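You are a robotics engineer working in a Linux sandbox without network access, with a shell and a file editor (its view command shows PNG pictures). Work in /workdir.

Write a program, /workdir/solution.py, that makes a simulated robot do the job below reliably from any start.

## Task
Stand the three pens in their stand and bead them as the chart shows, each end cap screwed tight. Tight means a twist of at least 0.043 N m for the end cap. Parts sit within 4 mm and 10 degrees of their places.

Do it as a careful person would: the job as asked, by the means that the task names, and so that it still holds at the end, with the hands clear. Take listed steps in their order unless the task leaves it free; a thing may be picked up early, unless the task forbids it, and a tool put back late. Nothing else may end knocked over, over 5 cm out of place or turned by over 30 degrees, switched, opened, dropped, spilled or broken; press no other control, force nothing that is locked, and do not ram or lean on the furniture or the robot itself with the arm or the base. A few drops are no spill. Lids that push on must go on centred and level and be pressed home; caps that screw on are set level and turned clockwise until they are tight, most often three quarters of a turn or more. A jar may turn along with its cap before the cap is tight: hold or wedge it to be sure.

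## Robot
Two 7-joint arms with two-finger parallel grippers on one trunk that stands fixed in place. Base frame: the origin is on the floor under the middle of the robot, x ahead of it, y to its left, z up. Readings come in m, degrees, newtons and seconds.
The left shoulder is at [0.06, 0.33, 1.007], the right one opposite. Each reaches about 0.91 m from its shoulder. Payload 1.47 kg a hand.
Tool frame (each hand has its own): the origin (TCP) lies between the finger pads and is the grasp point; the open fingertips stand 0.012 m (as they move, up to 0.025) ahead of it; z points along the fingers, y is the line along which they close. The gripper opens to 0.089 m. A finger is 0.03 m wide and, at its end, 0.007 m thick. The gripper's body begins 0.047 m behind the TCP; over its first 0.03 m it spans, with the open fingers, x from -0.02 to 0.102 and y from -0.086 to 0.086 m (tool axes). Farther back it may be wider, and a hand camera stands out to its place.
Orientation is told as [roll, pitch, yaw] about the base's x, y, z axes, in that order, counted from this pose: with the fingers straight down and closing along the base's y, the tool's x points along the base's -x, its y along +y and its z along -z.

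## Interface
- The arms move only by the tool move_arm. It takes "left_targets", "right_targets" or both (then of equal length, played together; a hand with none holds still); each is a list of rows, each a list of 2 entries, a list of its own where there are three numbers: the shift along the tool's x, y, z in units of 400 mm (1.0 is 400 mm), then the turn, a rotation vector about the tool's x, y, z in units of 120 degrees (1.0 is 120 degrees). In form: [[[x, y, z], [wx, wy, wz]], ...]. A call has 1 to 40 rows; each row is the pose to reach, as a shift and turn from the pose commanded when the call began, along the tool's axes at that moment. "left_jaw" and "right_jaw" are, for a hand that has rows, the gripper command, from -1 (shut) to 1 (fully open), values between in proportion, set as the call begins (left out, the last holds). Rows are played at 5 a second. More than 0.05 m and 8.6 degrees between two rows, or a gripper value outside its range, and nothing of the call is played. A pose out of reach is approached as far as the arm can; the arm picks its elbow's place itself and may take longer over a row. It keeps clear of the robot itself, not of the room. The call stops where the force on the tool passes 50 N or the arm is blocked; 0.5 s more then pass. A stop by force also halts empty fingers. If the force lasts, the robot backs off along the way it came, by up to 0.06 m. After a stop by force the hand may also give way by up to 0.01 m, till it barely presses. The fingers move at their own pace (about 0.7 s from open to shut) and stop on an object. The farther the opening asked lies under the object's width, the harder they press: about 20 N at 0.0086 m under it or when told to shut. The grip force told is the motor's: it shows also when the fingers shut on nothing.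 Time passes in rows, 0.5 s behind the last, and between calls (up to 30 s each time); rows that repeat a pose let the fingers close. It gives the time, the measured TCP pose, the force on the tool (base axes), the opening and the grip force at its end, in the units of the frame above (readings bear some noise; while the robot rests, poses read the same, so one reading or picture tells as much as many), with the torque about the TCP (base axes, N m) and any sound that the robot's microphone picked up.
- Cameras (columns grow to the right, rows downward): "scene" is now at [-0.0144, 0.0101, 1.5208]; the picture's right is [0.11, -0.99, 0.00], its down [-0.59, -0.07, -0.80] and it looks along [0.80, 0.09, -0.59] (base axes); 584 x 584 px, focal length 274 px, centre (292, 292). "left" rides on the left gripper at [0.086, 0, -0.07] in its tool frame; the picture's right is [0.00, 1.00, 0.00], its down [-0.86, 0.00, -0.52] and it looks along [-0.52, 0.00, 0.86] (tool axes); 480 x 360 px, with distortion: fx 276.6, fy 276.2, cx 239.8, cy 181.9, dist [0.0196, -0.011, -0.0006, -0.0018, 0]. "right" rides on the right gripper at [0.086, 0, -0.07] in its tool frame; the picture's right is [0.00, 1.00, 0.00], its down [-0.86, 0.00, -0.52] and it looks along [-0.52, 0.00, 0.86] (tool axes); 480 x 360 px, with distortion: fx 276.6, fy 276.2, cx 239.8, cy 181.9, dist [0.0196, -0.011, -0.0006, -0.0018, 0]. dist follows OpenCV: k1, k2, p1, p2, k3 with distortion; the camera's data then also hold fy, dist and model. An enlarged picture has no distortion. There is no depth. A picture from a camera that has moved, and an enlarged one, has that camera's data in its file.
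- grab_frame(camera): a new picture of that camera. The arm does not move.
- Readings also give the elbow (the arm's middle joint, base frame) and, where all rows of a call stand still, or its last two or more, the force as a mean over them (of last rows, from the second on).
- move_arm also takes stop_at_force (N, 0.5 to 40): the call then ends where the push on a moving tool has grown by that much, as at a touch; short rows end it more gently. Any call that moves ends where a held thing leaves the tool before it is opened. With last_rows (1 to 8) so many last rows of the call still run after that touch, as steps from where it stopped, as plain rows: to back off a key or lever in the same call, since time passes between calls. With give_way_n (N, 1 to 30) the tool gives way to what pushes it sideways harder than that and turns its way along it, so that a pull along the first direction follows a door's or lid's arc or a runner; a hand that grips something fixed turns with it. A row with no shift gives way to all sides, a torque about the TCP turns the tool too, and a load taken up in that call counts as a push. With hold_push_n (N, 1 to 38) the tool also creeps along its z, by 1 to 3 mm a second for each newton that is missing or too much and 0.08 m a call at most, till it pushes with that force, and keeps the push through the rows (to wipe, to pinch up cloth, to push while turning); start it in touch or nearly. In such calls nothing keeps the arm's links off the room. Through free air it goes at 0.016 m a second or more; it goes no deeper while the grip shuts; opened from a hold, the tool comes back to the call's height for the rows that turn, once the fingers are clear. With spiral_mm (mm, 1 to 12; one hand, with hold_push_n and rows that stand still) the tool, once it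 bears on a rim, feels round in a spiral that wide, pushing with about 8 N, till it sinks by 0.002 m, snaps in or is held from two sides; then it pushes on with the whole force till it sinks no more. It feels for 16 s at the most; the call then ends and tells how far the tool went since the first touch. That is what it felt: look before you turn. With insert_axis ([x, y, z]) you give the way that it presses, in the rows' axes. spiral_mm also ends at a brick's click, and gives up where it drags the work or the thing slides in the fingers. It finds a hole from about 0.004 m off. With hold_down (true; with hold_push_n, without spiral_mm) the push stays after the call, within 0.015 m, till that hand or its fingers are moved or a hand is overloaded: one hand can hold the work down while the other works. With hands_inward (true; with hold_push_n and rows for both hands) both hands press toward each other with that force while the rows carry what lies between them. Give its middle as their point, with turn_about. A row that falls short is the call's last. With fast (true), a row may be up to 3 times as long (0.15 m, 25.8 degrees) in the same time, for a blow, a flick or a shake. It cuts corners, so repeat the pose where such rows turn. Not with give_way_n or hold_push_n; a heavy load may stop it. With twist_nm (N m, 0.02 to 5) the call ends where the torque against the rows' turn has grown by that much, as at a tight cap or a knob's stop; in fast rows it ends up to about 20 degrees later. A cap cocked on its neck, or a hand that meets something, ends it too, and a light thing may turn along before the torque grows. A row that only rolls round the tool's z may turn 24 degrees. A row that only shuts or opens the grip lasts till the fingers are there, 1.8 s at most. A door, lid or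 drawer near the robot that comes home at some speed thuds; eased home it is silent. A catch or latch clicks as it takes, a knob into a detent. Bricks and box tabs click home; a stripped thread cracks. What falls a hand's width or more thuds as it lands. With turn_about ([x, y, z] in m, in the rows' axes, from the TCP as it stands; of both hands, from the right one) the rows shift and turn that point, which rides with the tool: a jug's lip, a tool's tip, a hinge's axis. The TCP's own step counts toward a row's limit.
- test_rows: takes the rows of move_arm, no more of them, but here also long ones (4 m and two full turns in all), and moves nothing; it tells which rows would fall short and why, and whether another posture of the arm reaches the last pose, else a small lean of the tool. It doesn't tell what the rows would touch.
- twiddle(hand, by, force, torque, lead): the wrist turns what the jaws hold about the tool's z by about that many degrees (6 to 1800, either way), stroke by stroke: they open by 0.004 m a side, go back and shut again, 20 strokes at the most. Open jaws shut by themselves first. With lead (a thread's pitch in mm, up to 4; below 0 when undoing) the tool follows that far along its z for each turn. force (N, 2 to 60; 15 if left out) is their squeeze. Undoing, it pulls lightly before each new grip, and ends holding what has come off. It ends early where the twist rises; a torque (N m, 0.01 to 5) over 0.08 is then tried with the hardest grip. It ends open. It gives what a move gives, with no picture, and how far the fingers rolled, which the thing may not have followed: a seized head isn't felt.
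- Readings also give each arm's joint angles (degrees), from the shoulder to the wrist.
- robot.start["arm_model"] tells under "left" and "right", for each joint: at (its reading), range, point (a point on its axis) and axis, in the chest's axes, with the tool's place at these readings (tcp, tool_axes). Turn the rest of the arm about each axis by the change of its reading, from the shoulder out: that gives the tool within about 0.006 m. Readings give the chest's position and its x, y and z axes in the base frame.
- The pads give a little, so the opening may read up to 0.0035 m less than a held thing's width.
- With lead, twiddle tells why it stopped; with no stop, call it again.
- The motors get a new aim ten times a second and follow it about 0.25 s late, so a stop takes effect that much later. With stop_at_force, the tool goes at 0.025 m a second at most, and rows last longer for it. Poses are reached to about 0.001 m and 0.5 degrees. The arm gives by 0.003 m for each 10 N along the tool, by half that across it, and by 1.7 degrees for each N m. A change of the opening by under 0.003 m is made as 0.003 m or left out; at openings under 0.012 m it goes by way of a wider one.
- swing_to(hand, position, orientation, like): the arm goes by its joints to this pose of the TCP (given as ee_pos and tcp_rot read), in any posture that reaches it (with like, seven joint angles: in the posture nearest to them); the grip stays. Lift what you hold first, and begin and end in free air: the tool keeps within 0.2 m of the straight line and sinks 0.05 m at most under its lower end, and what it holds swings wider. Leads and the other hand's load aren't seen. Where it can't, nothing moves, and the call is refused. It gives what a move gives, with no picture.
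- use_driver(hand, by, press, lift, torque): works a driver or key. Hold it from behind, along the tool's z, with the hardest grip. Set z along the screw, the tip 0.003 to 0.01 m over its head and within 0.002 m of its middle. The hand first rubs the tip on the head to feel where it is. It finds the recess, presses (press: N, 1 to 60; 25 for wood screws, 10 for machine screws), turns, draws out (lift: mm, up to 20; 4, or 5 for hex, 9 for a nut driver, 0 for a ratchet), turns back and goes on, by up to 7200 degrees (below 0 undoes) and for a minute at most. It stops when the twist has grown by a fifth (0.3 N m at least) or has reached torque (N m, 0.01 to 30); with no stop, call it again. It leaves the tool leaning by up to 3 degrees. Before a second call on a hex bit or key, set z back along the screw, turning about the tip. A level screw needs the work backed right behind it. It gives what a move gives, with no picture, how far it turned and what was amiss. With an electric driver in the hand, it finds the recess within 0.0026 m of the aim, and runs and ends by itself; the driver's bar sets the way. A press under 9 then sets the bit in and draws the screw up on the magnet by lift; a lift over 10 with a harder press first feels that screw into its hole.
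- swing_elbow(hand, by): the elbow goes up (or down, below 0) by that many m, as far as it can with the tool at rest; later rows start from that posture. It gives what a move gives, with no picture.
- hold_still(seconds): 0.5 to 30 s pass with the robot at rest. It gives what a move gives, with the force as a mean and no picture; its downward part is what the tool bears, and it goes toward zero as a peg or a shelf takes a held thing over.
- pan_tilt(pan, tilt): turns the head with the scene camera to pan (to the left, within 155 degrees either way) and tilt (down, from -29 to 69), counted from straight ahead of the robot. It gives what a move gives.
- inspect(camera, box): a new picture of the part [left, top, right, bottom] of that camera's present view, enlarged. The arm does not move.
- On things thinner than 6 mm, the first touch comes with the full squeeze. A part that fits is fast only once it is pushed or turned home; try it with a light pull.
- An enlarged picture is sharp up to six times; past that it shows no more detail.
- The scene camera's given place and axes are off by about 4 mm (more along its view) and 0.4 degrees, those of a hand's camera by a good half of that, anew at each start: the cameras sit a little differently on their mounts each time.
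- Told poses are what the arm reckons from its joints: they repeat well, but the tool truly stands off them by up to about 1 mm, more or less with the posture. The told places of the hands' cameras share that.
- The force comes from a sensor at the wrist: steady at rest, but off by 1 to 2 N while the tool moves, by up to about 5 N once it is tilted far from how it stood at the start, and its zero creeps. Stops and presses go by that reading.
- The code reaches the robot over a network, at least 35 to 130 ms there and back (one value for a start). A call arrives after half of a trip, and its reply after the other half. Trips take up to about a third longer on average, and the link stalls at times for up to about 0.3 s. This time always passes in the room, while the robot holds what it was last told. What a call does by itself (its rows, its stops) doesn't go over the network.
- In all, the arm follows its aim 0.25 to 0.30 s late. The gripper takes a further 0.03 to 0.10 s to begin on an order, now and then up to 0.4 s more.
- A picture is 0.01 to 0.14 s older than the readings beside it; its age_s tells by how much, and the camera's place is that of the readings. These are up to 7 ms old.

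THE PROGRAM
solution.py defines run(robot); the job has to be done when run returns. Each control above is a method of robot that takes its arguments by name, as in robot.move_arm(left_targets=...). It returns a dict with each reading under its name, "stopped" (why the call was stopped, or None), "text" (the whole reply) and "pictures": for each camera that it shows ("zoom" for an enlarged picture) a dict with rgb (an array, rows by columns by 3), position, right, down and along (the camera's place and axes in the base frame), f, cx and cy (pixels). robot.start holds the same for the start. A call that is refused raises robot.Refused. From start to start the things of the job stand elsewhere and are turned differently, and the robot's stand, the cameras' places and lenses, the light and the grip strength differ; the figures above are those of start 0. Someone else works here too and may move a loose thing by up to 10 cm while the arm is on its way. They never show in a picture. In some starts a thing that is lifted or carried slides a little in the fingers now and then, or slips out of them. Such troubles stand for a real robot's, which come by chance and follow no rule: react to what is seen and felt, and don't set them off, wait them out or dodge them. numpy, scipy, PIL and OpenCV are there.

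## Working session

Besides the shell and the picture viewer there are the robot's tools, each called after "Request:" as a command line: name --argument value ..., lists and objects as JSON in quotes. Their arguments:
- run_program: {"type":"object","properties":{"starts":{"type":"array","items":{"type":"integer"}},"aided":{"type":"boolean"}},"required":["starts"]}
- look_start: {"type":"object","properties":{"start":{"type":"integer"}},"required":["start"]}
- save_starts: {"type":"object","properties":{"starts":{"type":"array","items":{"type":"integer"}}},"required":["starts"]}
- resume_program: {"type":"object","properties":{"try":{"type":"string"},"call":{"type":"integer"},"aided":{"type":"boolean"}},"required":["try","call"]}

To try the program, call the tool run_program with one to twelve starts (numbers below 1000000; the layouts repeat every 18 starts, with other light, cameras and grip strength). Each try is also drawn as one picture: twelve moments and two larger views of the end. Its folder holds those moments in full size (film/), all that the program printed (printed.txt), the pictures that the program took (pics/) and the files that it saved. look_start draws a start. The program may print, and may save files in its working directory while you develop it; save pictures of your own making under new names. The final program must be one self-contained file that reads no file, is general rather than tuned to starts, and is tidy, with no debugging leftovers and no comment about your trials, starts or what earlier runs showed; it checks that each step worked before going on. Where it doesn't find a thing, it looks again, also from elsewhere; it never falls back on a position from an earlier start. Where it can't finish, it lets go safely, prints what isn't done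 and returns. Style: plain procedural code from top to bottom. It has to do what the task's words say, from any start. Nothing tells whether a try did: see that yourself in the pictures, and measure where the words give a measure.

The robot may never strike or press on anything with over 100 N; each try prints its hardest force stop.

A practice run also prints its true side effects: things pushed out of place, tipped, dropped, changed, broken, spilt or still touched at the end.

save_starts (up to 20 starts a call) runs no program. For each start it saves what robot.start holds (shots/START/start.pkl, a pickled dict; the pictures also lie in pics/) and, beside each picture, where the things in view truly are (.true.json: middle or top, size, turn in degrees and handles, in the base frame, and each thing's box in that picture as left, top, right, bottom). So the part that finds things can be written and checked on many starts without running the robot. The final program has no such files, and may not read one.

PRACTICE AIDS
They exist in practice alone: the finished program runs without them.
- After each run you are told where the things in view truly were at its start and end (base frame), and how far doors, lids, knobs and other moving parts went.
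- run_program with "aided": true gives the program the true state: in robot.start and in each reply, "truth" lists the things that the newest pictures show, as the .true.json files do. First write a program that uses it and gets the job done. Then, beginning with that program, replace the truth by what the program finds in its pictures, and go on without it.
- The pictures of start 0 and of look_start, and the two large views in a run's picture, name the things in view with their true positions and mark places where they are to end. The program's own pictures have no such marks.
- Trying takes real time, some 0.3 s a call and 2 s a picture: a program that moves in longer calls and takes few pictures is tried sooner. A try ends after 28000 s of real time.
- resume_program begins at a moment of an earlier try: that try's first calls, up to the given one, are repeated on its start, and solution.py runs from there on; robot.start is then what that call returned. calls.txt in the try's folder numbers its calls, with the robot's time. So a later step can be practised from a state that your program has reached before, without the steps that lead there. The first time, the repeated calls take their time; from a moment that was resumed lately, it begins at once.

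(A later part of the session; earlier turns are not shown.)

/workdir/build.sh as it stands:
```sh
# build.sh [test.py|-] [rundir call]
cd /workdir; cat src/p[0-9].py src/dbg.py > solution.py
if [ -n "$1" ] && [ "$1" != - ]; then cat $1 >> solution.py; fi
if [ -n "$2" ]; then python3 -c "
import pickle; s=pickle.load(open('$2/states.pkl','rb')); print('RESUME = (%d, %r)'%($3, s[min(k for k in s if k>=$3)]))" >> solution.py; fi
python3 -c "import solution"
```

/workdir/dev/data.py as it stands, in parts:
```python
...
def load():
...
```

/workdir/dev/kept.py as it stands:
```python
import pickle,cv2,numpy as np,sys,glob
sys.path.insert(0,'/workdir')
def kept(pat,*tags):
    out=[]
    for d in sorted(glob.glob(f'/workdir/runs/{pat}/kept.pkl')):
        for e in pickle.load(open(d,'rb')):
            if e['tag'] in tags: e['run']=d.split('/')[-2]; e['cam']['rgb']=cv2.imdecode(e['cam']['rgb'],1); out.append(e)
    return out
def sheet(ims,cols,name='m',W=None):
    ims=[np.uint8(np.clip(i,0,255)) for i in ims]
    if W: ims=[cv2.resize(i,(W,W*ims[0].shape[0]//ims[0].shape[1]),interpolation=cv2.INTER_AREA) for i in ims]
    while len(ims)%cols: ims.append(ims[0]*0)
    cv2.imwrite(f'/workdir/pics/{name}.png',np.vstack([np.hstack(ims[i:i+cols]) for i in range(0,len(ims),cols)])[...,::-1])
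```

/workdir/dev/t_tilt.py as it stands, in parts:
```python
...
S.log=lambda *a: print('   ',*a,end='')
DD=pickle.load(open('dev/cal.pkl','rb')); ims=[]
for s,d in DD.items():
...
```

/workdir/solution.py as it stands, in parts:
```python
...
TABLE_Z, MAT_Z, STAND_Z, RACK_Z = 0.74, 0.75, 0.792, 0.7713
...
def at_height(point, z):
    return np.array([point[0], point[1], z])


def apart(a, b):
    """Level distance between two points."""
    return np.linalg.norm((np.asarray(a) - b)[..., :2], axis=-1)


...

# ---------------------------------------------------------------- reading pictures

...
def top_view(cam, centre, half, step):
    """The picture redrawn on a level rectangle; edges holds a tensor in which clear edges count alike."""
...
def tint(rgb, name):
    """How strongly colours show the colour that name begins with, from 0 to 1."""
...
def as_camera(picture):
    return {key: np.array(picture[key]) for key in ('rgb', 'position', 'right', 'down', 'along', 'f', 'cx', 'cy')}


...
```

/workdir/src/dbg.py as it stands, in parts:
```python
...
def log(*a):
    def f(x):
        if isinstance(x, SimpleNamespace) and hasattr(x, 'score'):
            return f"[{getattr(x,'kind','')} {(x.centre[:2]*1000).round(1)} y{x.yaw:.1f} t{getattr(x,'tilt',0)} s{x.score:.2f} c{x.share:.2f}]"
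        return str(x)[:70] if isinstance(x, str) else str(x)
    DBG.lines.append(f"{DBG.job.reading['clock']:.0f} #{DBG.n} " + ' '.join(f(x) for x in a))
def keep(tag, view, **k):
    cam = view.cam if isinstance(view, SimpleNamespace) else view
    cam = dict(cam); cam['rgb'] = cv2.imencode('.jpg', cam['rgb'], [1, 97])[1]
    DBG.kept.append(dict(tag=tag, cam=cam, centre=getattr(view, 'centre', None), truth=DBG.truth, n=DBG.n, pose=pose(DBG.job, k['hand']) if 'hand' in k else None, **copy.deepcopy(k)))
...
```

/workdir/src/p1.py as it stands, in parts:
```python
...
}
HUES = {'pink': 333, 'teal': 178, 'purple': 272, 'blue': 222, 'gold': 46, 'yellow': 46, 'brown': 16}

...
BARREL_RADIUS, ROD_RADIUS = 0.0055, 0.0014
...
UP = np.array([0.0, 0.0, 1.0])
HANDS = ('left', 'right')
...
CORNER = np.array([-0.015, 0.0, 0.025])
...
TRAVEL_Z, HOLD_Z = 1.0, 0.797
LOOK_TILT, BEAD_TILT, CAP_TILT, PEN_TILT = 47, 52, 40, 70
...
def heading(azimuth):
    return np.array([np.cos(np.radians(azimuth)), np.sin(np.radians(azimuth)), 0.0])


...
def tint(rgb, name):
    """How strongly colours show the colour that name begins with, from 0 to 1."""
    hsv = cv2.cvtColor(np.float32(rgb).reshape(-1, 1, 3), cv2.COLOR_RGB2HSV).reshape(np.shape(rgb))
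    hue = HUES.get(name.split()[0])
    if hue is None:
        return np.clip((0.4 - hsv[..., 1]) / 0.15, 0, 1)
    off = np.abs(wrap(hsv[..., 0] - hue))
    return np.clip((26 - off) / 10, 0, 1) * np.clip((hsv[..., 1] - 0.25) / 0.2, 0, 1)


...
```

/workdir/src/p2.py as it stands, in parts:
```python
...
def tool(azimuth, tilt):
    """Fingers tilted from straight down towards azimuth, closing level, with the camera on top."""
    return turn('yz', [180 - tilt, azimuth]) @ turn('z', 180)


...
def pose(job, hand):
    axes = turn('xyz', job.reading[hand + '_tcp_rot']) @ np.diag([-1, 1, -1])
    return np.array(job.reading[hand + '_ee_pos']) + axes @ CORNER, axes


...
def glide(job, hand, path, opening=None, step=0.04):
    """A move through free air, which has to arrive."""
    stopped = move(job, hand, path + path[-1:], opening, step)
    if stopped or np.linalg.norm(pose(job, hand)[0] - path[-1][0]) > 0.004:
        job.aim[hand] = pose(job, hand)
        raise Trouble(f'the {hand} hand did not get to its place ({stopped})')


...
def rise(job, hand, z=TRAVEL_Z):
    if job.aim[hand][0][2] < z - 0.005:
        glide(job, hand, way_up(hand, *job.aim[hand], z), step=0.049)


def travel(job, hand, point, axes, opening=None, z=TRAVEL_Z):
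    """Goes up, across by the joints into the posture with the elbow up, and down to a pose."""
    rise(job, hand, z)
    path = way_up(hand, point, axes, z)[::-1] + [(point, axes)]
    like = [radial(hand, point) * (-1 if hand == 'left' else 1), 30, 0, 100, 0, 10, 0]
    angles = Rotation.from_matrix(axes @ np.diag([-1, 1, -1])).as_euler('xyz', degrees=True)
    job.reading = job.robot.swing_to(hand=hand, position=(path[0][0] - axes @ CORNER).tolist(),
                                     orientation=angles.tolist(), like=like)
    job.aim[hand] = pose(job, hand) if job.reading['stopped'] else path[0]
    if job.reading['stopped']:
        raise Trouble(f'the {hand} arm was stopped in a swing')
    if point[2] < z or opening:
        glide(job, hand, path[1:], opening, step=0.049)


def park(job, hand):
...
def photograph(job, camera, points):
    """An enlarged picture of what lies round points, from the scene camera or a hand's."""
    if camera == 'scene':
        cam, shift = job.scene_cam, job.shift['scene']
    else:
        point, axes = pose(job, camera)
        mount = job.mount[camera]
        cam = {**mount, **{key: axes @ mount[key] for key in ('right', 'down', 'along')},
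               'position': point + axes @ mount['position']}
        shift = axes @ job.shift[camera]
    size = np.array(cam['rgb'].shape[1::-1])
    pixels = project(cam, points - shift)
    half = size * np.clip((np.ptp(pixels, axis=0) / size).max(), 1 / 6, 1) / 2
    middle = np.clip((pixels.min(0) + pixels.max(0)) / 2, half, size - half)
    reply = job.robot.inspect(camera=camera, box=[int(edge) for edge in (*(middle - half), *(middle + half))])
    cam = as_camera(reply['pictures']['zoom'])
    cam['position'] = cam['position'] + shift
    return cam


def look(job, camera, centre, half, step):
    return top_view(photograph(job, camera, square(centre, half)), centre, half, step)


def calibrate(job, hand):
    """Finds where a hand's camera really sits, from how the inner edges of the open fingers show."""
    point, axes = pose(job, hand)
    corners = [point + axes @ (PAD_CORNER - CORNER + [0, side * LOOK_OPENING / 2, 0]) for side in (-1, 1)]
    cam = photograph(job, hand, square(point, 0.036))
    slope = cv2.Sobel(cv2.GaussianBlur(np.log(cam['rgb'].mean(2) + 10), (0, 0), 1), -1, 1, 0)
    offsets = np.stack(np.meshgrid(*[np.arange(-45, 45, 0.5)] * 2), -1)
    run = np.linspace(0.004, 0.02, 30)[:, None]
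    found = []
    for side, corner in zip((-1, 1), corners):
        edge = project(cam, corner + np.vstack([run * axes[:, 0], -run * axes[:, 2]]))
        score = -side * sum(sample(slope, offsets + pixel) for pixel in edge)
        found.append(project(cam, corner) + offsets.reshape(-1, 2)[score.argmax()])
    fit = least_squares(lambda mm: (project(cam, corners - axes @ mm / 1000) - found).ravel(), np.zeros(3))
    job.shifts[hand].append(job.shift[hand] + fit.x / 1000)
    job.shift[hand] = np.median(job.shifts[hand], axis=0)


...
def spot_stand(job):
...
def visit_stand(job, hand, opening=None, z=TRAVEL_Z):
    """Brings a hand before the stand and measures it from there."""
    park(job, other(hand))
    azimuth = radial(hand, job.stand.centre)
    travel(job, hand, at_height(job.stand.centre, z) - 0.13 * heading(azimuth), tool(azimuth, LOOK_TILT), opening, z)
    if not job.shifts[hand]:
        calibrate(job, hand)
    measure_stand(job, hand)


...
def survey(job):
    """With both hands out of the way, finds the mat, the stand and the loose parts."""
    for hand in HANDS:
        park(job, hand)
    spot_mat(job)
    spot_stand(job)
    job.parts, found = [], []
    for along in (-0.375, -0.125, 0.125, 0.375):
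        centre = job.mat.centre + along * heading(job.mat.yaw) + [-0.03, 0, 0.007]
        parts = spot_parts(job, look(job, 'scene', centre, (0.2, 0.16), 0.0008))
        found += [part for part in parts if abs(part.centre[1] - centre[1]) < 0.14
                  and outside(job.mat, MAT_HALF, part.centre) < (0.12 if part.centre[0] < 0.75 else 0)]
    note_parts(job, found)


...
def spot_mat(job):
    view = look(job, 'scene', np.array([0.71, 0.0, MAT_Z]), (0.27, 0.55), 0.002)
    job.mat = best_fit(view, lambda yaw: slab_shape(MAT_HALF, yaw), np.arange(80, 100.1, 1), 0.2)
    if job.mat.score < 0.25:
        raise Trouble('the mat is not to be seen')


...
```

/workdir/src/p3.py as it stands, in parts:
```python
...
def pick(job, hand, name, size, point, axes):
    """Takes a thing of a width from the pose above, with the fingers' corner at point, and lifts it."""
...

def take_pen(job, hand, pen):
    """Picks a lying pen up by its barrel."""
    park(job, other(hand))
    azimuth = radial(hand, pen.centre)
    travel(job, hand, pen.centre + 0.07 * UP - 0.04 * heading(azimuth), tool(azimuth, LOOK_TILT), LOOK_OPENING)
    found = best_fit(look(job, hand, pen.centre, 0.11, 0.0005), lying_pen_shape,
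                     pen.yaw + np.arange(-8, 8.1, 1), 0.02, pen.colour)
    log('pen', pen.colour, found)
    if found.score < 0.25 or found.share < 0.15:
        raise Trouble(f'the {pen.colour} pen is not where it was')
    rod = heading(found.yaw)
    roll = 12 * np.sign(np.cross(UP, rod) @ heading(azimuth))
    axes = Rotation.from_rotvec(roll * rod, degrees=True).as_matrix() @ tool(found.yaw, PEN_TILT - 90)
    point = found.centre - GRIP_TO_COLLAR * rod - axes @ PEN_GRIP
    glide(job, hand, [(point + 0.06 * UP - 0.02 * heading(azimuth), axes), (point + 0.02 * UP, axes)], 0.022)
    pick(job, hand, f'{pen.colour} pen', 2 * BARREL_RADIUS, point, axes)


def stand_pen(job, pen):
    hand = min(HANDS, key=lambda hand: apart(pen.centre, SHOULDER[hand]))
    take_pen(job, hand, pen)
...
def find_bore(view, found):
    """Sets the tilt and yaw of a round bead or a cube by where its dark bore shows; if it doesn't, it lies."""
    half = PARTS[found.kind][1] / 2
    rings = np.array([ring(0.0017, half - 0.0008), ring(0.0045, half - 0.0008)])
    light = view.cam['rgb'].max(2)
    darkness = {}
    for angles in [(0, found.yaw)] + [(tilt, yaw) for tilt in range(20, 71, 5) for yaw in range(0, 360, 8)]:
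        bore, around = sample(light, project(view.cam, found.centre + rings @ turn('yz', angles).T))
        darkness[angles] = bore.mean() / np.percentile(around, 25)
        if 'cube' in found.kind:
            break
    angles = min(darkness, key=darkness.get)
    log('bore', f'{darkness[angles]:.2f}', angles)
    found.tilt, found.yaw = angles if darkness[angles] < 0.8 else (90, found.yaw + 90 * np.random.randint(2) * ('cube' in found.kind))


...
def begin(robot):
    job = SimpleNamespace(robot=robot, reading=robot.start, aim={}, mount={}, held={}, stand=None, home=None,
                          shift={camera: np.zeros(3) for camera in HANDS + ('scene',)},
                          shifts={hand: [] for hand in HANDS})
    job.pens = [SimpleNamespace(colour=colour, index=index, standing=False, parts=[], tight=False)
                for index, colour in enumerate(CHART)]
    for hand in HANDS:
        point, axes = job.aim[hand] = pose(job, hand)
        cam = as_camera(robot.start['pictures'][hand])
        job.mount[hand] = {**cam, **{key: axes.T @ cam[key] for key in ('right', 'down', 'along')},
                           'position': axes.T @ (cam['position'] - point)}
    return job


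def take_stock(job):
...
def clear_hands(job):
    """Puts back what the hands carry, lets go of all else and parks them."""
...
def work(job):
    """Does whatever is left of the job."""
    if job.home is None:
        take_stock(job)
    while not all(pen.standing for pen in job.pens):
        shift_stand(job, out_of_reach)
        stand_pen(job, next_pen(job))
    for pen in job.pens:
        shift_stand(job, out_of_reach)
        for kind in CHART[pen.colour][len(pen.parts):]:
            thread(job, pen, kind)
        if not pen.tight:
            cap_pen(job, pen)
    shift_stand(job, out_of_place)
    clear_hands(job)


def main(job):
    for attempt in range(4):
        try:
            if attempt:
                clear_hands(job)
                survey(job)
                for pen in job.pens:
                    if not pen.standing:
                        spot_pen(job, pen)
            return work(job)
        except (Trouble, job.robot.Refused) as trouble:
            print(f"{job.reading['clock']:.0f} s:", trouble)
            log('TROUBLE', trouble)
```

```bash
cd /workdir; sed -i 's/darkness\[angles\] < 0.8 else/darkness[angles] < 0.85 else/' src/p3.py; sh build.sh
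```

```text
(no output)
```

Request:
run_program --starts '[36,40,45,39]' --aided true

```text
start 36: the program ran to its end; ended at 193 s after 138 calls; force stops 0; side effects: pen teal is still touched; picture: runs/022_start36/film.png
truly, at the start (base frame, m): pen stand middle [0.798, 0.082, 0.771], turned -90.0 degrees; pink pen middle [0.753, 0.362, 0.771], turned 0.0 degrees; pink round bead middle [0.753, -0.263, 0.758], turned 171.0 degrees; gold spacer bead middle [0.58, 0.356, 0.754], turned -146.0 degrees; white cube bead middle [0.621, -0.233, 0.757], turned -90.0 degrees; gold spacer bead middle [0.623, -0.092, 0.754], turned 70.0 degrees; pink round bead middle [0.58, 0.432, 0.758], turned 97.0 degrees; teal pen middle [0.797, 0.362, 0.771], turned 0.0 degrees; gold spacer bead middle [0.672, -0.081, 0.754], turned -6.0 degrees; teal round bead middle [0.662, 0.261, 0.758], turned 120.0 degrees; yellow cube bead middle [0.673, -0.233, 0.757], turned -90.0 degrees; white round bead middle [0.64, -0.059, 0.758], turned -6.0 degrees; gold spacer bead middle [0.673, -0.133, 0.754], turned -90.0 degrees; purple pen middle [0.709, 0.362, 0.771], turned 0.0 degrees; purple round bead middle [0.673, -0.183, 0.758], turned -90.0 degrees; blue barrel bead middle [0.621, -0.183, 0.762], turned -90.0 degrees
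truly, at the end (base frame, m): pen stand middle [0.797, 0.082, 0.771], turned -90.0 degrees; pink pen middle [0.749, 0.362, 0.771], turned 1.0 degrees; pink round bead middle [0.753, -0.263, 0.758], turned 171.0 degrees; gold spacer bead middle [0.58, 0.356, 0.754], turned -146.0 degrees; white cube bead middle [0.621, -0.233, 0.757], turned -90.0 degrees; gold spacer bead middle [0.623, -0.092, 0.754], turned 70.0 degrees; pink round bead middle [0.58, 0.432, 0.758], turned 97.0 degrees; teal pen middle [0.768, 0.361, 1.029], turned 173.0 degrees; gold spacer bead middle [0.672, -0.081, 0.754], turned -6.0 degrees; teal round bead middle [0.662, 0.261, 0.758], turned 120.0 degrees; yellow cube bead middle [0.673, -0.233, 0.757], turned -90.0 degrees; white round bead middle [0.64, -0.059, 0.758], turned -6.0 degrees; gold spacer bead middle [0.673, -0.133, 0.754], turned -90.0 degrees; purple pen middle [0.797, 0.017, 0.833], turned -45.0 degrees; purple round bead middle [0.673, -0.183, 0.758], turned -90.0 degrees; blue barrel bead middle [0.621, -0.183, 0.762], turned -90.0 degrees
84 s: it found no way there; nothing moved
122 s: it found no way there; nothing moved
158 s: it found no way there; nothing moved
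193 s: it found no way there; nothing moved
done [(0, False), (0, False), (0, False)]

start 40: the program ran to its end; ended at 29 s after 25 calls; force stops 0; side effects: none; picture: runs/022_start40/film.png
truly, at the start (base frame, m): pen stand middle [0.807, 0.021, 0.771], turned -90.0 degrees; pink pen middle [0.761, 0.302, 0.771], turned 0.0 degrees; pink round bead middle [0.726, -0.237, 0.758], turned -168.0 degrees; gold spacer bead middle [0.566, 0.401, 0.747], turned -89.0 degrees; white cube bead middle [0.631, -0.294, 0.757], turned -90.0 degrees; gold spacer bead middle [0.631, -0.084, 0.754], turned -60.0 degrees; pink round bead middle [0.546, 0.16, 0.748], turned -62.0 degrees; teal pen middle [0.805, 0.302, 0.771], turned 0.0 degrees; gold spacer bead middle [0.711, -0.122, 0.754], turned -40.0 degrees; teal round bead middle [0.622, 0.402, 0.758], turned 70.0 degrees; yellow cube bead middle [0.683, -0.294, 0.757], turned -90.0 degrees; white round bead middle [0.816, -0.164, 0.758], turned 22.0 degrees; gold spacer bead middle [0.633, -0.132, 0.754], turned 127.0 degrees; purple pen middle [0.717, 0.301, 0.771], turned 0.0 degrees; purple round bead middle [0.683, -0.244, 0.758], turned -90.0 degrees; blue barrel bead middle [0.631, -0.244, 0.762], turned -90.0 degrees
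truly, at the end (base frame, m): pen stand middle [0.807, 0.021, 0.771], turned -90.0 degrees; pink pen middle [0.761, 0.302, 0.771], turned 0.0 degrees; pink round bead middle [0.726, -0.237, 0.758], turned -168.0 degrees; gold spacer bead middle [0.566, 0.401, 0.747], turned -89.0 degrees; white cube bead middle [0.631, -0.294, 0.757], turned -90.0 degrees; gold spacer bead middle [0.631, -0.084, 0.754], turned -60.0 degrees; pink round bead middle [0.546, 0.16, 0.748], turned -62.0 degrees; teal pen middle [0.805, 0.302, 0.771], turned 0.0 degrees; gold spacer bead middle [0.711, -0.122, 0.754], turned -40.0 degrees; teal round bead middle [0.622, 0.402, 0.758], turned 70.0 degrees; yellow cube bead middle [0.683, -0.294, 0.757], turned -90.0 degrees; white round bead middle [0.816, -0.164, 0.758], turned 22.0 degrees; gold spacer bead middle [0.633, -0.132, 0.754], turned 127.0 degrees; purple pen middle [0.717, 0.301, 0.771], turned 0.0 degrees; purple round bead middle [0.683, -0.244, 0.758], turned -90.0 degrees; blue barrel bead middle [0.631, -0.244, 0.762], turned -90.0 degrees
25 s: the teal pen is not to be seen
AttributeError: 'types.SimpleNamespace' object has no attribute 'rack'
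 [1183, 1132, 533, 511, 376]
25 #20 spot pink [ [768. 302.] y270.0 t0 s0.59 c0.55]
25 #21 spot teal [ [812. 302.] y270.0 t0 s0.34 c0.15]
25 #21 TROUBLE the teal pen is not to be seen
done [(0, False), (0, False), (0, False)]

start 45: the program ran to its end; ended at 166 s after 120 calls; force stops 0; side effects: pen teal is still touched; picture: runs/022_start45/film.png
truly, at the start (base frame, m): pen stand middle [0.803, -0.124, 0.771], turned 173.0 degrees; pink pen middle [0.753, 0.212, 0.771], turned 0.0 degrees; pink round bead middle [0.772, -0.34, 0.758], turned -91.0 degrees; gold spacer bead middle [0.568, 0.181, 0.754], turned -127.0 degrees; white cube bead middle [0.621, -0.383, 0.757], turned -90.0 degrees; gold spacer bead middle [0.623, -0.183, 0.754], turned -130.0 degrees; pink round bead middle [0.576, 0.363, 0.748], turned 72.0 degrees; teal pen middle [0.797, 0.212, 0.771], turned 0.0 degrees; gold spacer bead middle [0.75, -0.224, 0.754], turned -40.0 degrees; teal round bead middle [0.664, 0.142, 0.758], turned -153.0 degrees; yellow cube bead middle [0.673, -0.383, 0.757], turned -90.0 degrees; white round bead middle [0.621, -0.273, 0.758], turned -59.0 degrees; gold spacer bead middle [0.75, -0.276, 0.754], turned 35.0 degrees; purple pen middle [0.709, 0.212, 0.771], turned 0.0 degrees; purple round bead middle [0.673, -0.333, 0.758], turned -90.0 degrees; blue barrel bead middle [0.621, -0.333, 0.762], turned -90.0 degrees
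truly, at the end (base frame, m): pen stand middle [0.803, -0.124, 0.771], turned 173.0 degrees; pink pen middle [0.751, 0.212, 0.771], turned 0.0 degrees; pink round bead middle [0.772, -0.34, 0.758], turned -91.0 degrees; gold spacer bead middle [0.568, 0.181, 0.754], turned -127.0 degrees; white cube bead middle [0.621, -0.383, 0.757], turned -90.0 degrees; gold spacer bead middle [0.623, -0.183, 0.754], turned -130.0 degrees; pink round bead middle [0.576, 0.363, 0.748], turned 72.0 degrees; teal pen middle [0.745, 0.217, 1.029], turned -179.0 degrees; gold spacer bead middle [0.75, -0.224, 0.754], turned -40.0 degrees; teal round bead middle [0.664, 0.142, 0.758], turned -153.0 degrees; yellow cube bead middle [0.673, -0.383, 0.757], turned -90.0 degrees; gold spacer bead middle [0.75, -0.276, 0.754], turned 35.0 degrees; purple pen middle [0.707, 0.212, 0.771], turned 0.0 degrees; purple round bead middle [0.673, -0.333, 0.758], turned -90.0 degrees; blue barrel bead middle [0.621, -0.333, 0.762], turned -90.0 degrees; white round bead middle [0.549, 0.311, 0.748], turned -159.0 degrees
53 s: it found no way there; nothing moved
90 s: it found no way there; nothing moved
126 s: it found no way there; nothing moved
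166 s: it found no way there; nothing moved
done [(0, False), (0, False), (0, False)]

start 39: the program ran to its end; ended at 191 s after 137 calls; force stops 0; side effects: pen teal is still touched; picture: runs/022_start39/film.png
truly, at the start (base frame, m): pen stand middle [0.799, 0.028, 0.771], turned -90.0 degrees; pink pen middle [0.753, 0.308, 0.771], turned 0.0 degrees; pink round bead middle [0.739, -0.313, 0.758], turned 94.0 degrees; gold spacer bead middle [0.543, 0.383, 0.744], turned -163.0 degrees; white cube bead middle [0.622, -0.287, 0.757], turned -90.0 degrees; gold spacer bead middle [0.64, -0.082, 0.754], turned -35.0 degrees; pink round bead middle [0.544, 0.269, 0.748], turned -19.0 degrees; teal pen middle [0.797, 0.308, 0.771], turned 0.0 degrees; gold spacer bead middle [0.709, -0.113, 0.754], turned -141.0 degrees; teal round bead middle [0.578, 0.321, 0.758], turned 74.0 degrees; yellow cube bead middle [0.674, -0.287, 0.757], turned -90.0 degrees; white round bead middle [0.802, -0.178, 0.758], turned 154.0 degrees; gold spacer bead middle [0.637, -0.113, 0.754], turned 176.0 degrees; purple pen middle [0.709, 0.308, 0.771], turned 0.0 degrees; purple round bead middle [0.674, -0.237, 0.758], turned -90.0 degrees; blue barrel bead middle [0.622, -0.237, 0.762], turned -90.0 degrees
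truly, at the end (base frame, m): pen stand middle [0.798, 0.028, 0.771], turned -90.0 degrees; pink pen middle [0.753, 0.308, 0.771], turned 1.0 degrees; pink round bead middle [0.739, -0.313, 0.758], turned 94.0 degrees; gold spacer bead middle [0.543, 0.383, 0.744], turned -163.0 degrees; white cube bead middle [0.622, -0.287, 0.757], turned -90.0 degrees; gold spacer bead middle [0.64, -0.082, 0.754], turned -35.0 degrees; pink round bead middle [0.544, 0.269, 0.748], turned -19.0 degrees; teal pen middle [0.764, 0.307, 1.029], turned 178.0 degrees; gold spacer bead middle [0.709, -0.113, 0.754], turned -141.0 degrees; teal round bead middle [0.578, 0.321, 0.758], turned 74.0 degrees; yellow cube bead middle [0.674, -0.287, 0.757], turned -90.0 degrees; white round bead middle [0.802, -0.178, 0.758], turned 154.0 degrees; gold spacer bead middle [0.637, -0.113, 0.754], turned 176.0 degrees; purple pen middle [0.797, -0.037, 0.833], turned -47.0 degrees; purple round bead middle [0.674, -0.237, 0.758], turned -90.0 degrees; blue barrel bead middle [0.622, -0.237, 0.762], turned -90.0 degrees
85 s: it found no way there; nothing moved
121 s: it found no way there; nothing moved
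156 s: it found no way there; nothing moved
191 s: it found no way there; nothing moved
done [(0, False), (0, False), (0, False)]
```

```bash
cd /workdir; ls runs/022_start40/pics | head -30; python3 - <<'E'
import cv2,glob,numpy as np
f=sorted(glob.glob('/workdir/runs/022_start40/pics/*zoom*.png'))
print(f[-1])
im=cv2.imread(f[-1]); print(im.shape)
cv2.imwrite('/workdir/pics/m.png',cv2.resize(im,None,fx=1.6,fy=1.6))
E
```

```text
000_left.json
000_left.png
000_right.json
000_right.png
000_scene.json
000_scene.png
005_scene.json
005_scene.png
006_zoom.json
006_zoom.png
007_zoom.json
007_zoom.png
008_zoom.json
008_zoom.png
012_zoom.json
012_zoom.png
013_zoom.json
013_zoom.png
018_zoom.json
018_zoom.png
019_zoom.json
019_zoom.png
022_zoom.json
022_zoom.png
023_zoom.json
023_zoom.png
024_zoom.json
024_zoom.png
025_zoom.json
025_zoom.png
/workdir/runs/022_start40/pics/029_zoom.png
(584, 584, 3)
```

View /workdir/pics/m.png

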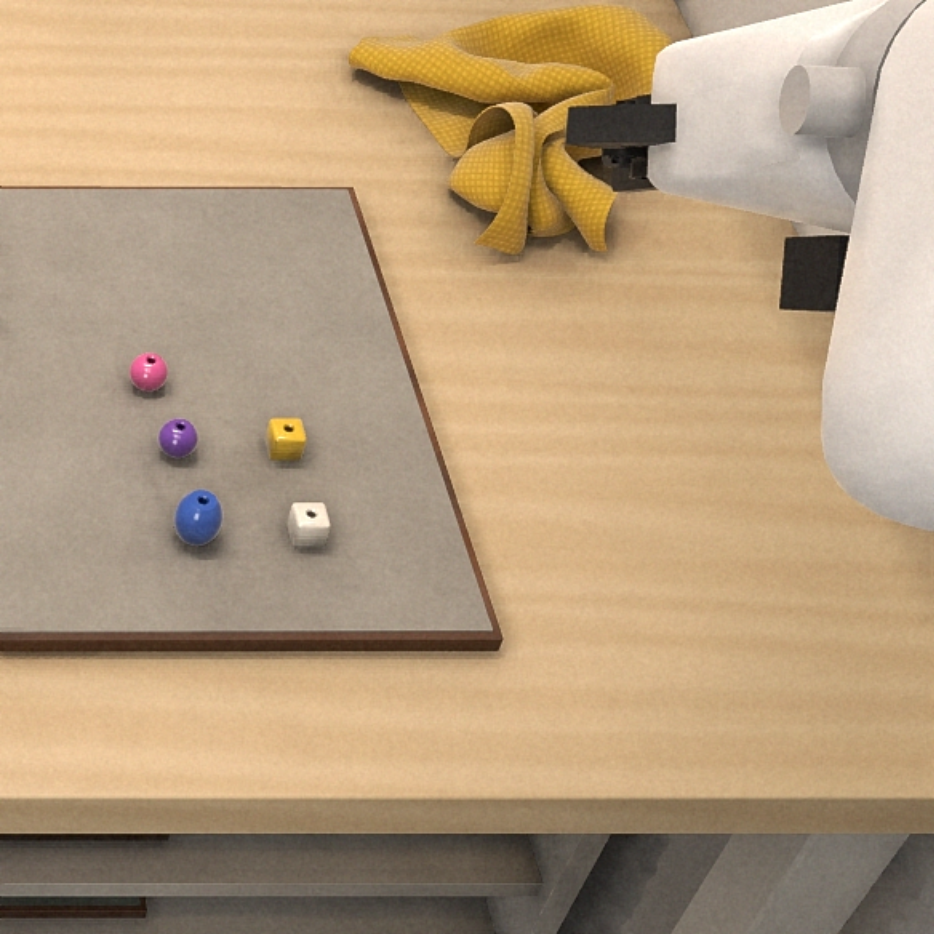

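```bash
cd /workdir; python3 - <<'E'
import cv2,glob,numpy as np,json
import solution as S
f='/workdir/runs/022_start40/pics/023_zoom.png'
im=cv2.imread(f); cam=json.load(open(f[:-3]+'json')); print(list(cam))
cam={k:np.array(cam[k]) for k in ('position','right','down','along','f','cx','cy')}; cam['rgb']=im[...,::-1].copy()
v=S.top_view(cam,np.array([0.76,0.3,S.RACK_Z]),0.12,0.0005)
t=S.tint(v.rgb,'teal')
cv2.imwrite('/workdir/pics/m.png',np.uint8(np.hstack([v.rgb[::-1,::-1,::-1],np.dstack([t[::-1,::-1]*255]*3)])))
hsv=cv2.cvtColor(v.rgb,cv2.COLOR_RGB2HSV)
print(hsv[325:365:3,300].round(2))
E
```

```text
['position', 'right', 'down', 'along', 'f', 'cx', 'cy', 'age_s']
[[2.8140e+01 1.9000e-01 1.7125e+02]
 [3.2470e+01 2.0000e-01 1.7062e+02]
 [3.3470e+01 2.0000e-01 1.7328e+02]
 [3.4510e+01 1.9000e-01 1.7300e+02]
 [3.6790e+01 1.9000e-01 1.7800e+02]
 [3.8440e+01 1.8000e-01 1.7850e+02]
 [3.6640e+01 1.9000e-01 1.7675e+02]
 [4.1820e+01 1.8000e-01 1.8000e+02]
 [3.5040e+01 1.9000e-01 1.8050e+02]
 [3.1380e+01 1.9000e-01 1.7550e+02]
 [2.6220e+01 1.9000e-01 1.7800e+02]
 [3.1670e+01 2.0000e-01 1.7600e+02]
 [3.2600e+01 1.8000e-01 1.7400e+02]
 [3.3330e+01 1.8000e-01 1.7800e+02]]
```

View /workdir/pics/m.png

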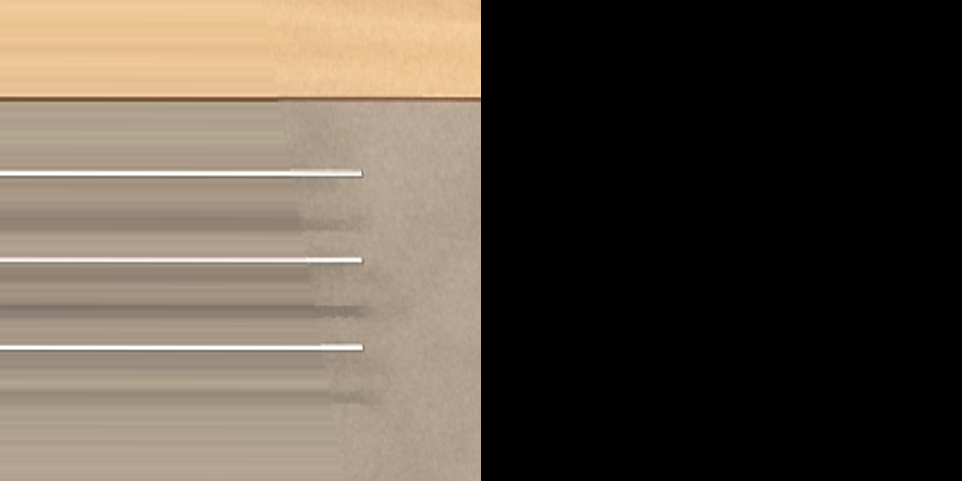

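```bash
cd /workdir; python3 - <<'E'
import cv2,glob,numpy as np,json
import solution as S
f='/workdir/runs/022_start40/pics/025_zoom.png'
im=cv2.imread(f); cam=json.load(open(f[:-3]+'json'))
cam={k:np.array(cam[k]) for k in ('position','right','down','along','f','cx','cy')}; cam['rgb']=im[...,::-1].copy()
v=S.top_view(cam,np.array([0.76,0.3,S.RACK_Z]),0.12,0.0005)
t=S.tint(v.rgb,'teal')
cv2.imwrite('/workdir/pics/m.png',np.uint8(np.hstack([v.rgb[::-1,::-1,::-1],np.dstack([t[::-1,::-1]*255]*3)])))
hsv=cv2.cvtColor(v.rgb,cv2.COLOR_RGB2HSV)
np.set_printoptions(suppress=True)
print(hsv[315:355:3,300].round(2), cam['f'])
E
```

```text
[[170.64   0.34 184.73]
 [168.81   0.37 177.  ]
 [165.52   0.34 162.  ]
 [160.81   0.3  147.  ]
 [147.25   0.19 154.3 ]
 [104.62   0.11 165.72]
 [ 67.23   0.12 164.21]
 [ 45.     0.16 163.88]
 [ 35.71   0.19 166.73]
 [ 32.59   0.2  169.18]
 [ 30.11   0.21 170.92]
 [ 29.58   0.21 171.25]
 [ 29.08   0.22 171.77]
 [ 30.06   0.21 170.47]] 504.3
```

View /workdir/pics/m.png

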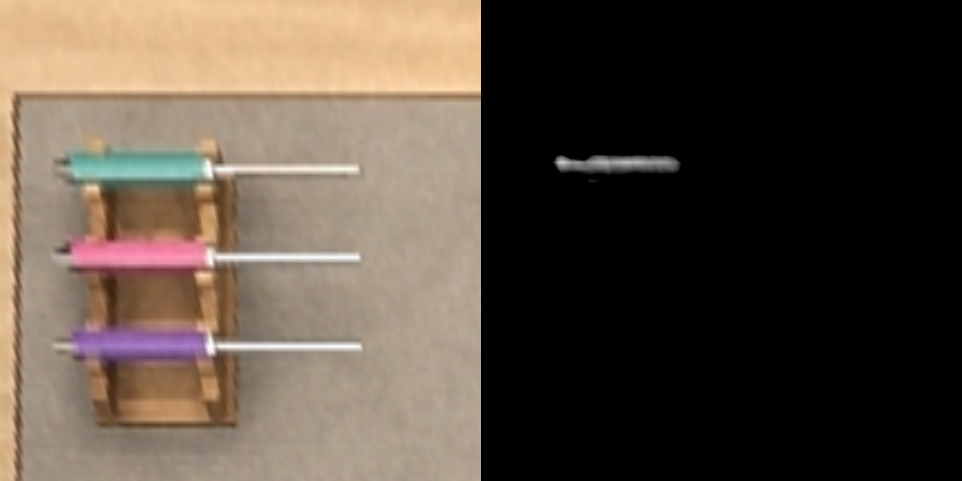

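```bash
cd /workdir; cat > dev/t_wb.py <<'E'
import sys; sys.path.insert(0,'dev')
from kept import *
from solution import *
import collections
np.set_printoptions(suppress=True,precision=2,linewidth=200)
DD=pickle.load(open('dev/cal.pkl','rb')); rows=collections.defaultdict(list)
def hsv(c): return cv2.cvtColor(np.float32(c).reshape(1,1,3),cv2.COLOR_RGB2HSV).ravel()
for s,d in DD.items():
    grey={}
    for e in d['D']:
        if e['tag'].startswith('hover'):
            kind=e['tag'][6:].replace(' bead',''); p,R=e['pose']; B=p+R@np.array([-0.015,0,0.025])
            t=min([t for t in e['truth'] if t['name'].startswith(kind)],key=lambda t:np.linalg.norm(t['centre'][:2]-B[:2])); C=np.array(t['centre'])
            if C[2]<0.752: continue
            v=top_view(as_camera(e['pic']),C,0.025,0.0005); r=apart(v.points,C)
            g=np.median(v.rgb[r>0.016],0); c=np.median(v.rgb[(r>0.0035)&(r<0.006)],0)
            grey[e['hand']]=hsv(g)
            rows[kind].append(np.r_[hsv(c)[:2],hsv(c/g*g.mean())[:2]])
    print(s,grey)
for k,r in rows.items():
    r=np.array(r); print(k,len(r),np.percentile(r,[0,50,100],axis=0).T.ravel())
import json
out=[]
for k in range(18):
    st=pickle.load(open(f'shots/{k}/start.pkl','rb')); cam=as_camera(st['pictures']['scene'])
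    v=top_view(cam,np.array([0.7,0.02,0.75]),(0.08,0.25),0.003); out.append(hsv(np.median(v.rgb.reshape(-1,3),0)))
print(np.array(out).T)
E
python3 dev/t_wb.py
```

```text
10 {'left': array([ 29.62,   0.1 , 111.  ], dtype=float32), 'right': array([ 24.24,   0.12, 124.44], dtype=float32)}
4 {'left': array([ 33.16,   0.15, 142.38], dtype=float32), 'right': array([349.11,   0.02, 112.42], dtype=float32)}
9 {'left': array([ 32.9 ,   0.23, 150.49], dtype=float32), 'right': array([ 28.56,   0.12, 114.28], dtype=float32)}
19 {'left': array([ 29.51,   0.09, 105.15], dtype=float32), 'right': array([24.12,  0.1 , 89.44], dtype=float32)}
20 {'left': array([ 30.87,   0.12, 153.01], dtype=float32), 'right': array([ 30.26,   0.25, 131.94], dtype=float32)}
21 {'left': array([ 44.52,   0.14, 116.1 ], dtype=float32), 'right': array([ 36.24,   0.21, 113.46], dtype=float32)}
23 {'left': array([ 26.29,   0.14, 119.77], dtype=float32), 'right': array([ 30.92,   0.09, 121.02], dtype=float32)}
24 {'left': array([ 30.42,   0.02, 170.81], dtype=float32), 'right': array([341.03,   0.01, 132.97], dtype=float32)}
25 {'left': array([ 41.04,   0.11, 141.28], dtype=float32), 'right': array([ 38.03,   0.06, 109.83], dtype=float32)}
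26 {'left': array([ 33.44,   0.14, 140.52], dtype=float32), 'right': array([ 35.93,   0.14, 153.89], dtype=float32)}
29 {'left': array([ 34.24,   0.06, 151.09], dtype=float32), 'right': array([ 17.43,   0.08, 151.64], dtype=float32)}
30 {'left': array([ 39.09,   0.11, 122.21], dtype=float32), 'right': array([ 48.96,   0.06, 107.22], dtype=float32)}
31 {'left': array([37.74,  0.15, 96.62], dtype=float32), 'right': array([37.75,  0.15, 97.78], dtype=float32)}
32 {'left': array([ 31.77,   0.19, 131.2 ], dtype=float32), 'right': array([ 54.74,   0.1 , 112.78], dtype=float32)}
33 {'left': array([ 28.98,   0.13, 121.78], dtype=float32), 'right': array([ 28.08,   0.17, 124.62], dtype=float32)}
teal round 13 [172.44 177.33 179.51   0.58   0.61   0.68 183.07 184.27 187.45   0.62   0.66   0.7 ]
gold spacer 40 [ 38.85  44.15  81.55   0.06   0.62   0.71  42.69  47.83 193.94   0.04   0.58   0.66]
white cube 8 [ 16.87  31.49  45.58   0.01   0.12   0.19 214.01 226.41 354.14   0.     0.01   0.02]
purple round 11 [264.57 271.57 282.43   0.51   0.54   0.58 262.56 263.46 265.42   0.55   0.57   0.58]
yellow cube 11 [41.48 45.81 47.58  0.72  0.75  0.8  47.42 48.08 48.73  0.68  0.72  0.75]
white round 12 [ 20.69  33.41 244.74   0.01   0.13   0.23   6.62 227.43 291.41   0.     0.01   0.02]
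pink round 15 [325.03 334.58 342.5    0.53   0.57   0.61 323.48 326.17 328.64   0.52   0.55   0.56]
blue barrel 9 [220.89 222.77 223.39   0.65   0.7    0.74 222.2  223.02 223.7    0.7    0.72   0.76]
[[ 33.96  31.33  69.77  49.62  35.21  44.18  39.   129.87  41.8   15.99  34.41  41.9   26.18  35.04  44.97  57.18  46.59  34.78]
 [  0.12   0.13   0.08   0.03   0.03   0.09   0.15   0.02   0.09   0.05   0.11   0.1    0.11   0.16   0.09   0.07   0.08   0.15]
 [133.56 132.6  139.28  89.81 124.63 143.76 136.7  147.77  99.53  95.86 115.8   95.29 140.02 161.44 132.28 140.33 133.31 131.53]]
```

```bash
cd /workdir; python3 - <<'E'
import sys; sys.path.insert(0,'dev')
from kept import *
from solution import *
import json
np.set_printoptions(suppress=True,precision=2,linewidth=200)
def hsv(c): return cv2.cvtColor(np.float32(c).reshape(1,1,3),cv2.COLOR_RGB2HSV).ravel()
out=[]
for k in range(18):
    st=pickle.load(open(f'shots/{k}/start.pkl','rb')); cam=as_camera(st['pictures']['scene'])
    th={t['name']:t for f in glob.glob(f'shots/{k}/pics/*.true.json') for t in json.load(open(f))['things']}
    v=top_view(cam,np.array([0.7,0.02,0.75]),(0.1,0.3),0.003); g=np.median((v.rgb/v.rgb.mean(2,keepdims=True)).reshape(-1,3),0)
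    s=top_view(cam,at_height(th['pen stand']['centre'],STAND_Z),0.025,0.003)
    w=top_view(cam,np.array([0.52,0.02,0.74]),(0.015,0.3),0.003)
    out.append(np.r_[hsv(np.median(s.rgb.reshape(-1,3),0)/g)[:2],hsv(np.median(w.rgb.reshape(-1,3),0)/g)[:2]])
print(np.array(out).T)
E
```

```text
[[19.6  18.59 19.23   nan 19.14 19.31 18.58 19.98   nan 19.71 19.3  20.63   nan 18.8  19.97 19.96   nan 18.48]
 [ 0.38  0.37  0.37   nan  0.38  0.38  0.36  0.34   nan  0.37  0.37  0.39   nan  0.36  0.37  0.36   nan  0.36]
 [37.69 37.05 38.89   nan 37.09 36.08 35.92 35.9    nan 37.25 38.65 36.85   nan 36.3  37.34 35.81   nan 38.27]
 [ 0.2   0.18  0.2    nan  0.21  0.2   0.22  0.2    nan  0.25  0.2   0.24   nan  0.2   0.2   0.19   nan  0.21]]<stdin>:11: RuntimeWarning: invalid value encountered in divide
```

```bash
cd /workdir; python3 - <<'E'
p=open('src/p1.py').read()
p=p.replace("{'pink': 333, 'teal': 178, 'purple': 272, 'blue': 222, 'gold': 46, 'yellow': 46, 'brown': 16}","{'pink': 326, 'teal': 184, 'purple': 263, 'blue': 223, 'gold': 48, 'yellow': 48, 'brown': 19}")
p=p.replace("np.clip((0.4 - hsv[..., 1]) / 0.15, 0, 1)","np.clip((0.3 - hsv[..., 1]) / 0.15, 0, 1)")
p=p.replace("np.clip((26 - off) / 10, 0, 1) * np.clip((hsv[..., 1] - 0.25) / 0.2, 0, 1)","np.clip((23 - off) / 10, 0, 1) * np.clip((hsv[..., 1] - 0.18) / 0.15, 0, 1)")
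open('src/p1.py','w').write(p)
q=open('src/p2.py').read()
q=q.replace('''    cam['position'] = cam['position'] + shift
    return cam
''','''    cam['position'] = cam['position'] + shift
    gain = job.gain[camera]
    cam['rgb'] = np.float32(np.minimum(cam['rgb'] * gain, 255 * gain.min()))
    return cam
''')
q=q.replace('''def calibrate(job, hand):''','''def balance(job, camera):
    """Sets a camera's colour gains so that the mat shows grey."""
    rgb = look(job, camera, job.mat.centre - [0.04, 0, 0], (0.1, 0.25), 0.003).rgb.reshape(-1, 3) + 1
    job.gain[camera] = job.gain[camera] / np.median(rgb / rgb.mean(1, keepdims=True), 0)


def calibrate(job, hand):''')
q=q.replace('''    if not job.shifts[hand]:
        calibrate(job, hand)
''','''    if not job.shifts[hand]:
        balance(job, hand)
        calibrate(job, hand)
''')
q=q.replace('''    job.reading = job.robot.swing_to(hand=hand, position=(path[0][0] - axes @ CORNER).tolist(),
                                     orientation=angles.tolist(), like=like)
    job.aim[hand] = pose(job, hand) if job.reading['stopped'] else path[0]
    if job.reading['stopped']:
''','''    try:
        job.reading = job.robot.swing_to(hand=hand, position=(path[0][0] - axes @ CORNER).tolist(),
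                                         orientation=angles.tolist(), like=like)
        job.aim[hand] = pose(job, hand) if job.reading['stopped'] else path[0]
    except job.robot.Refused:
        log('swing refused')
        glide(job, hand, path[:1])
    if job.reading['stopped']:
''')
open('src/p2.py','w').write(q)
r=open('src/p3.py').read()
r=r.replace('''    pick(job, hand, f'{pen.colour} pen', 2 * BARREL_RADIUS, point, axes)
''','''    pick(job, hand, f'{pen.colour} pen', 2 * BARREL_RADIUS, point, axes)
    back = -0.06 * heading(azimuth)
    glide(job, hand, [(point + back + 0.1 * UP, axes),
                      (at_height(point + 2 * back, TRAVEL_Z + 0.03), tool(azimuth, LOOK_TILT))])
''').replace("    take_pen(job, hand, pen)\n    rise(job, hand)\n","    take_pen(job, hand, pen)\n")
r=r.replace('''                          shifts={hand: [] for hand in HANDS})''','''                          gain={camera: np.ones(3) for camera in HANDS + ('scene',)},
                          shifts={hand: [] for hand in HANDS})''')
r=r.replace('''    spot_mat(job)
    spot_stand(job)
    for hand in HANDS[::-1]:''','''    spot_mat(job)
    balance(job, 'scene')
    spot_stand(job)
    for hand in HANDS[::-1]:''')
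r=r.replace('''    if job.home is None:
        take_stock(job)
    while not''','''    while not''')
r=r.replace('''            if attempt:
                clear_hands(job)
                survey(job)''','''            if attempt:
                clear_hands(job)
            if job.home is None:
                take_stock(job)
            elif attempt:
                survey(job)''')
open('src/p3.py','w').write(r)
d=open('src/dbg.py').read().replace("cv2.imencode('.jpg', cam['rgb'],","cv2.imencode('.jpg', np.uint8(cam['rgb']),")
open('src/dbg.py','w').write(d)
E
sh build.sh
```

```text
(no output)
```

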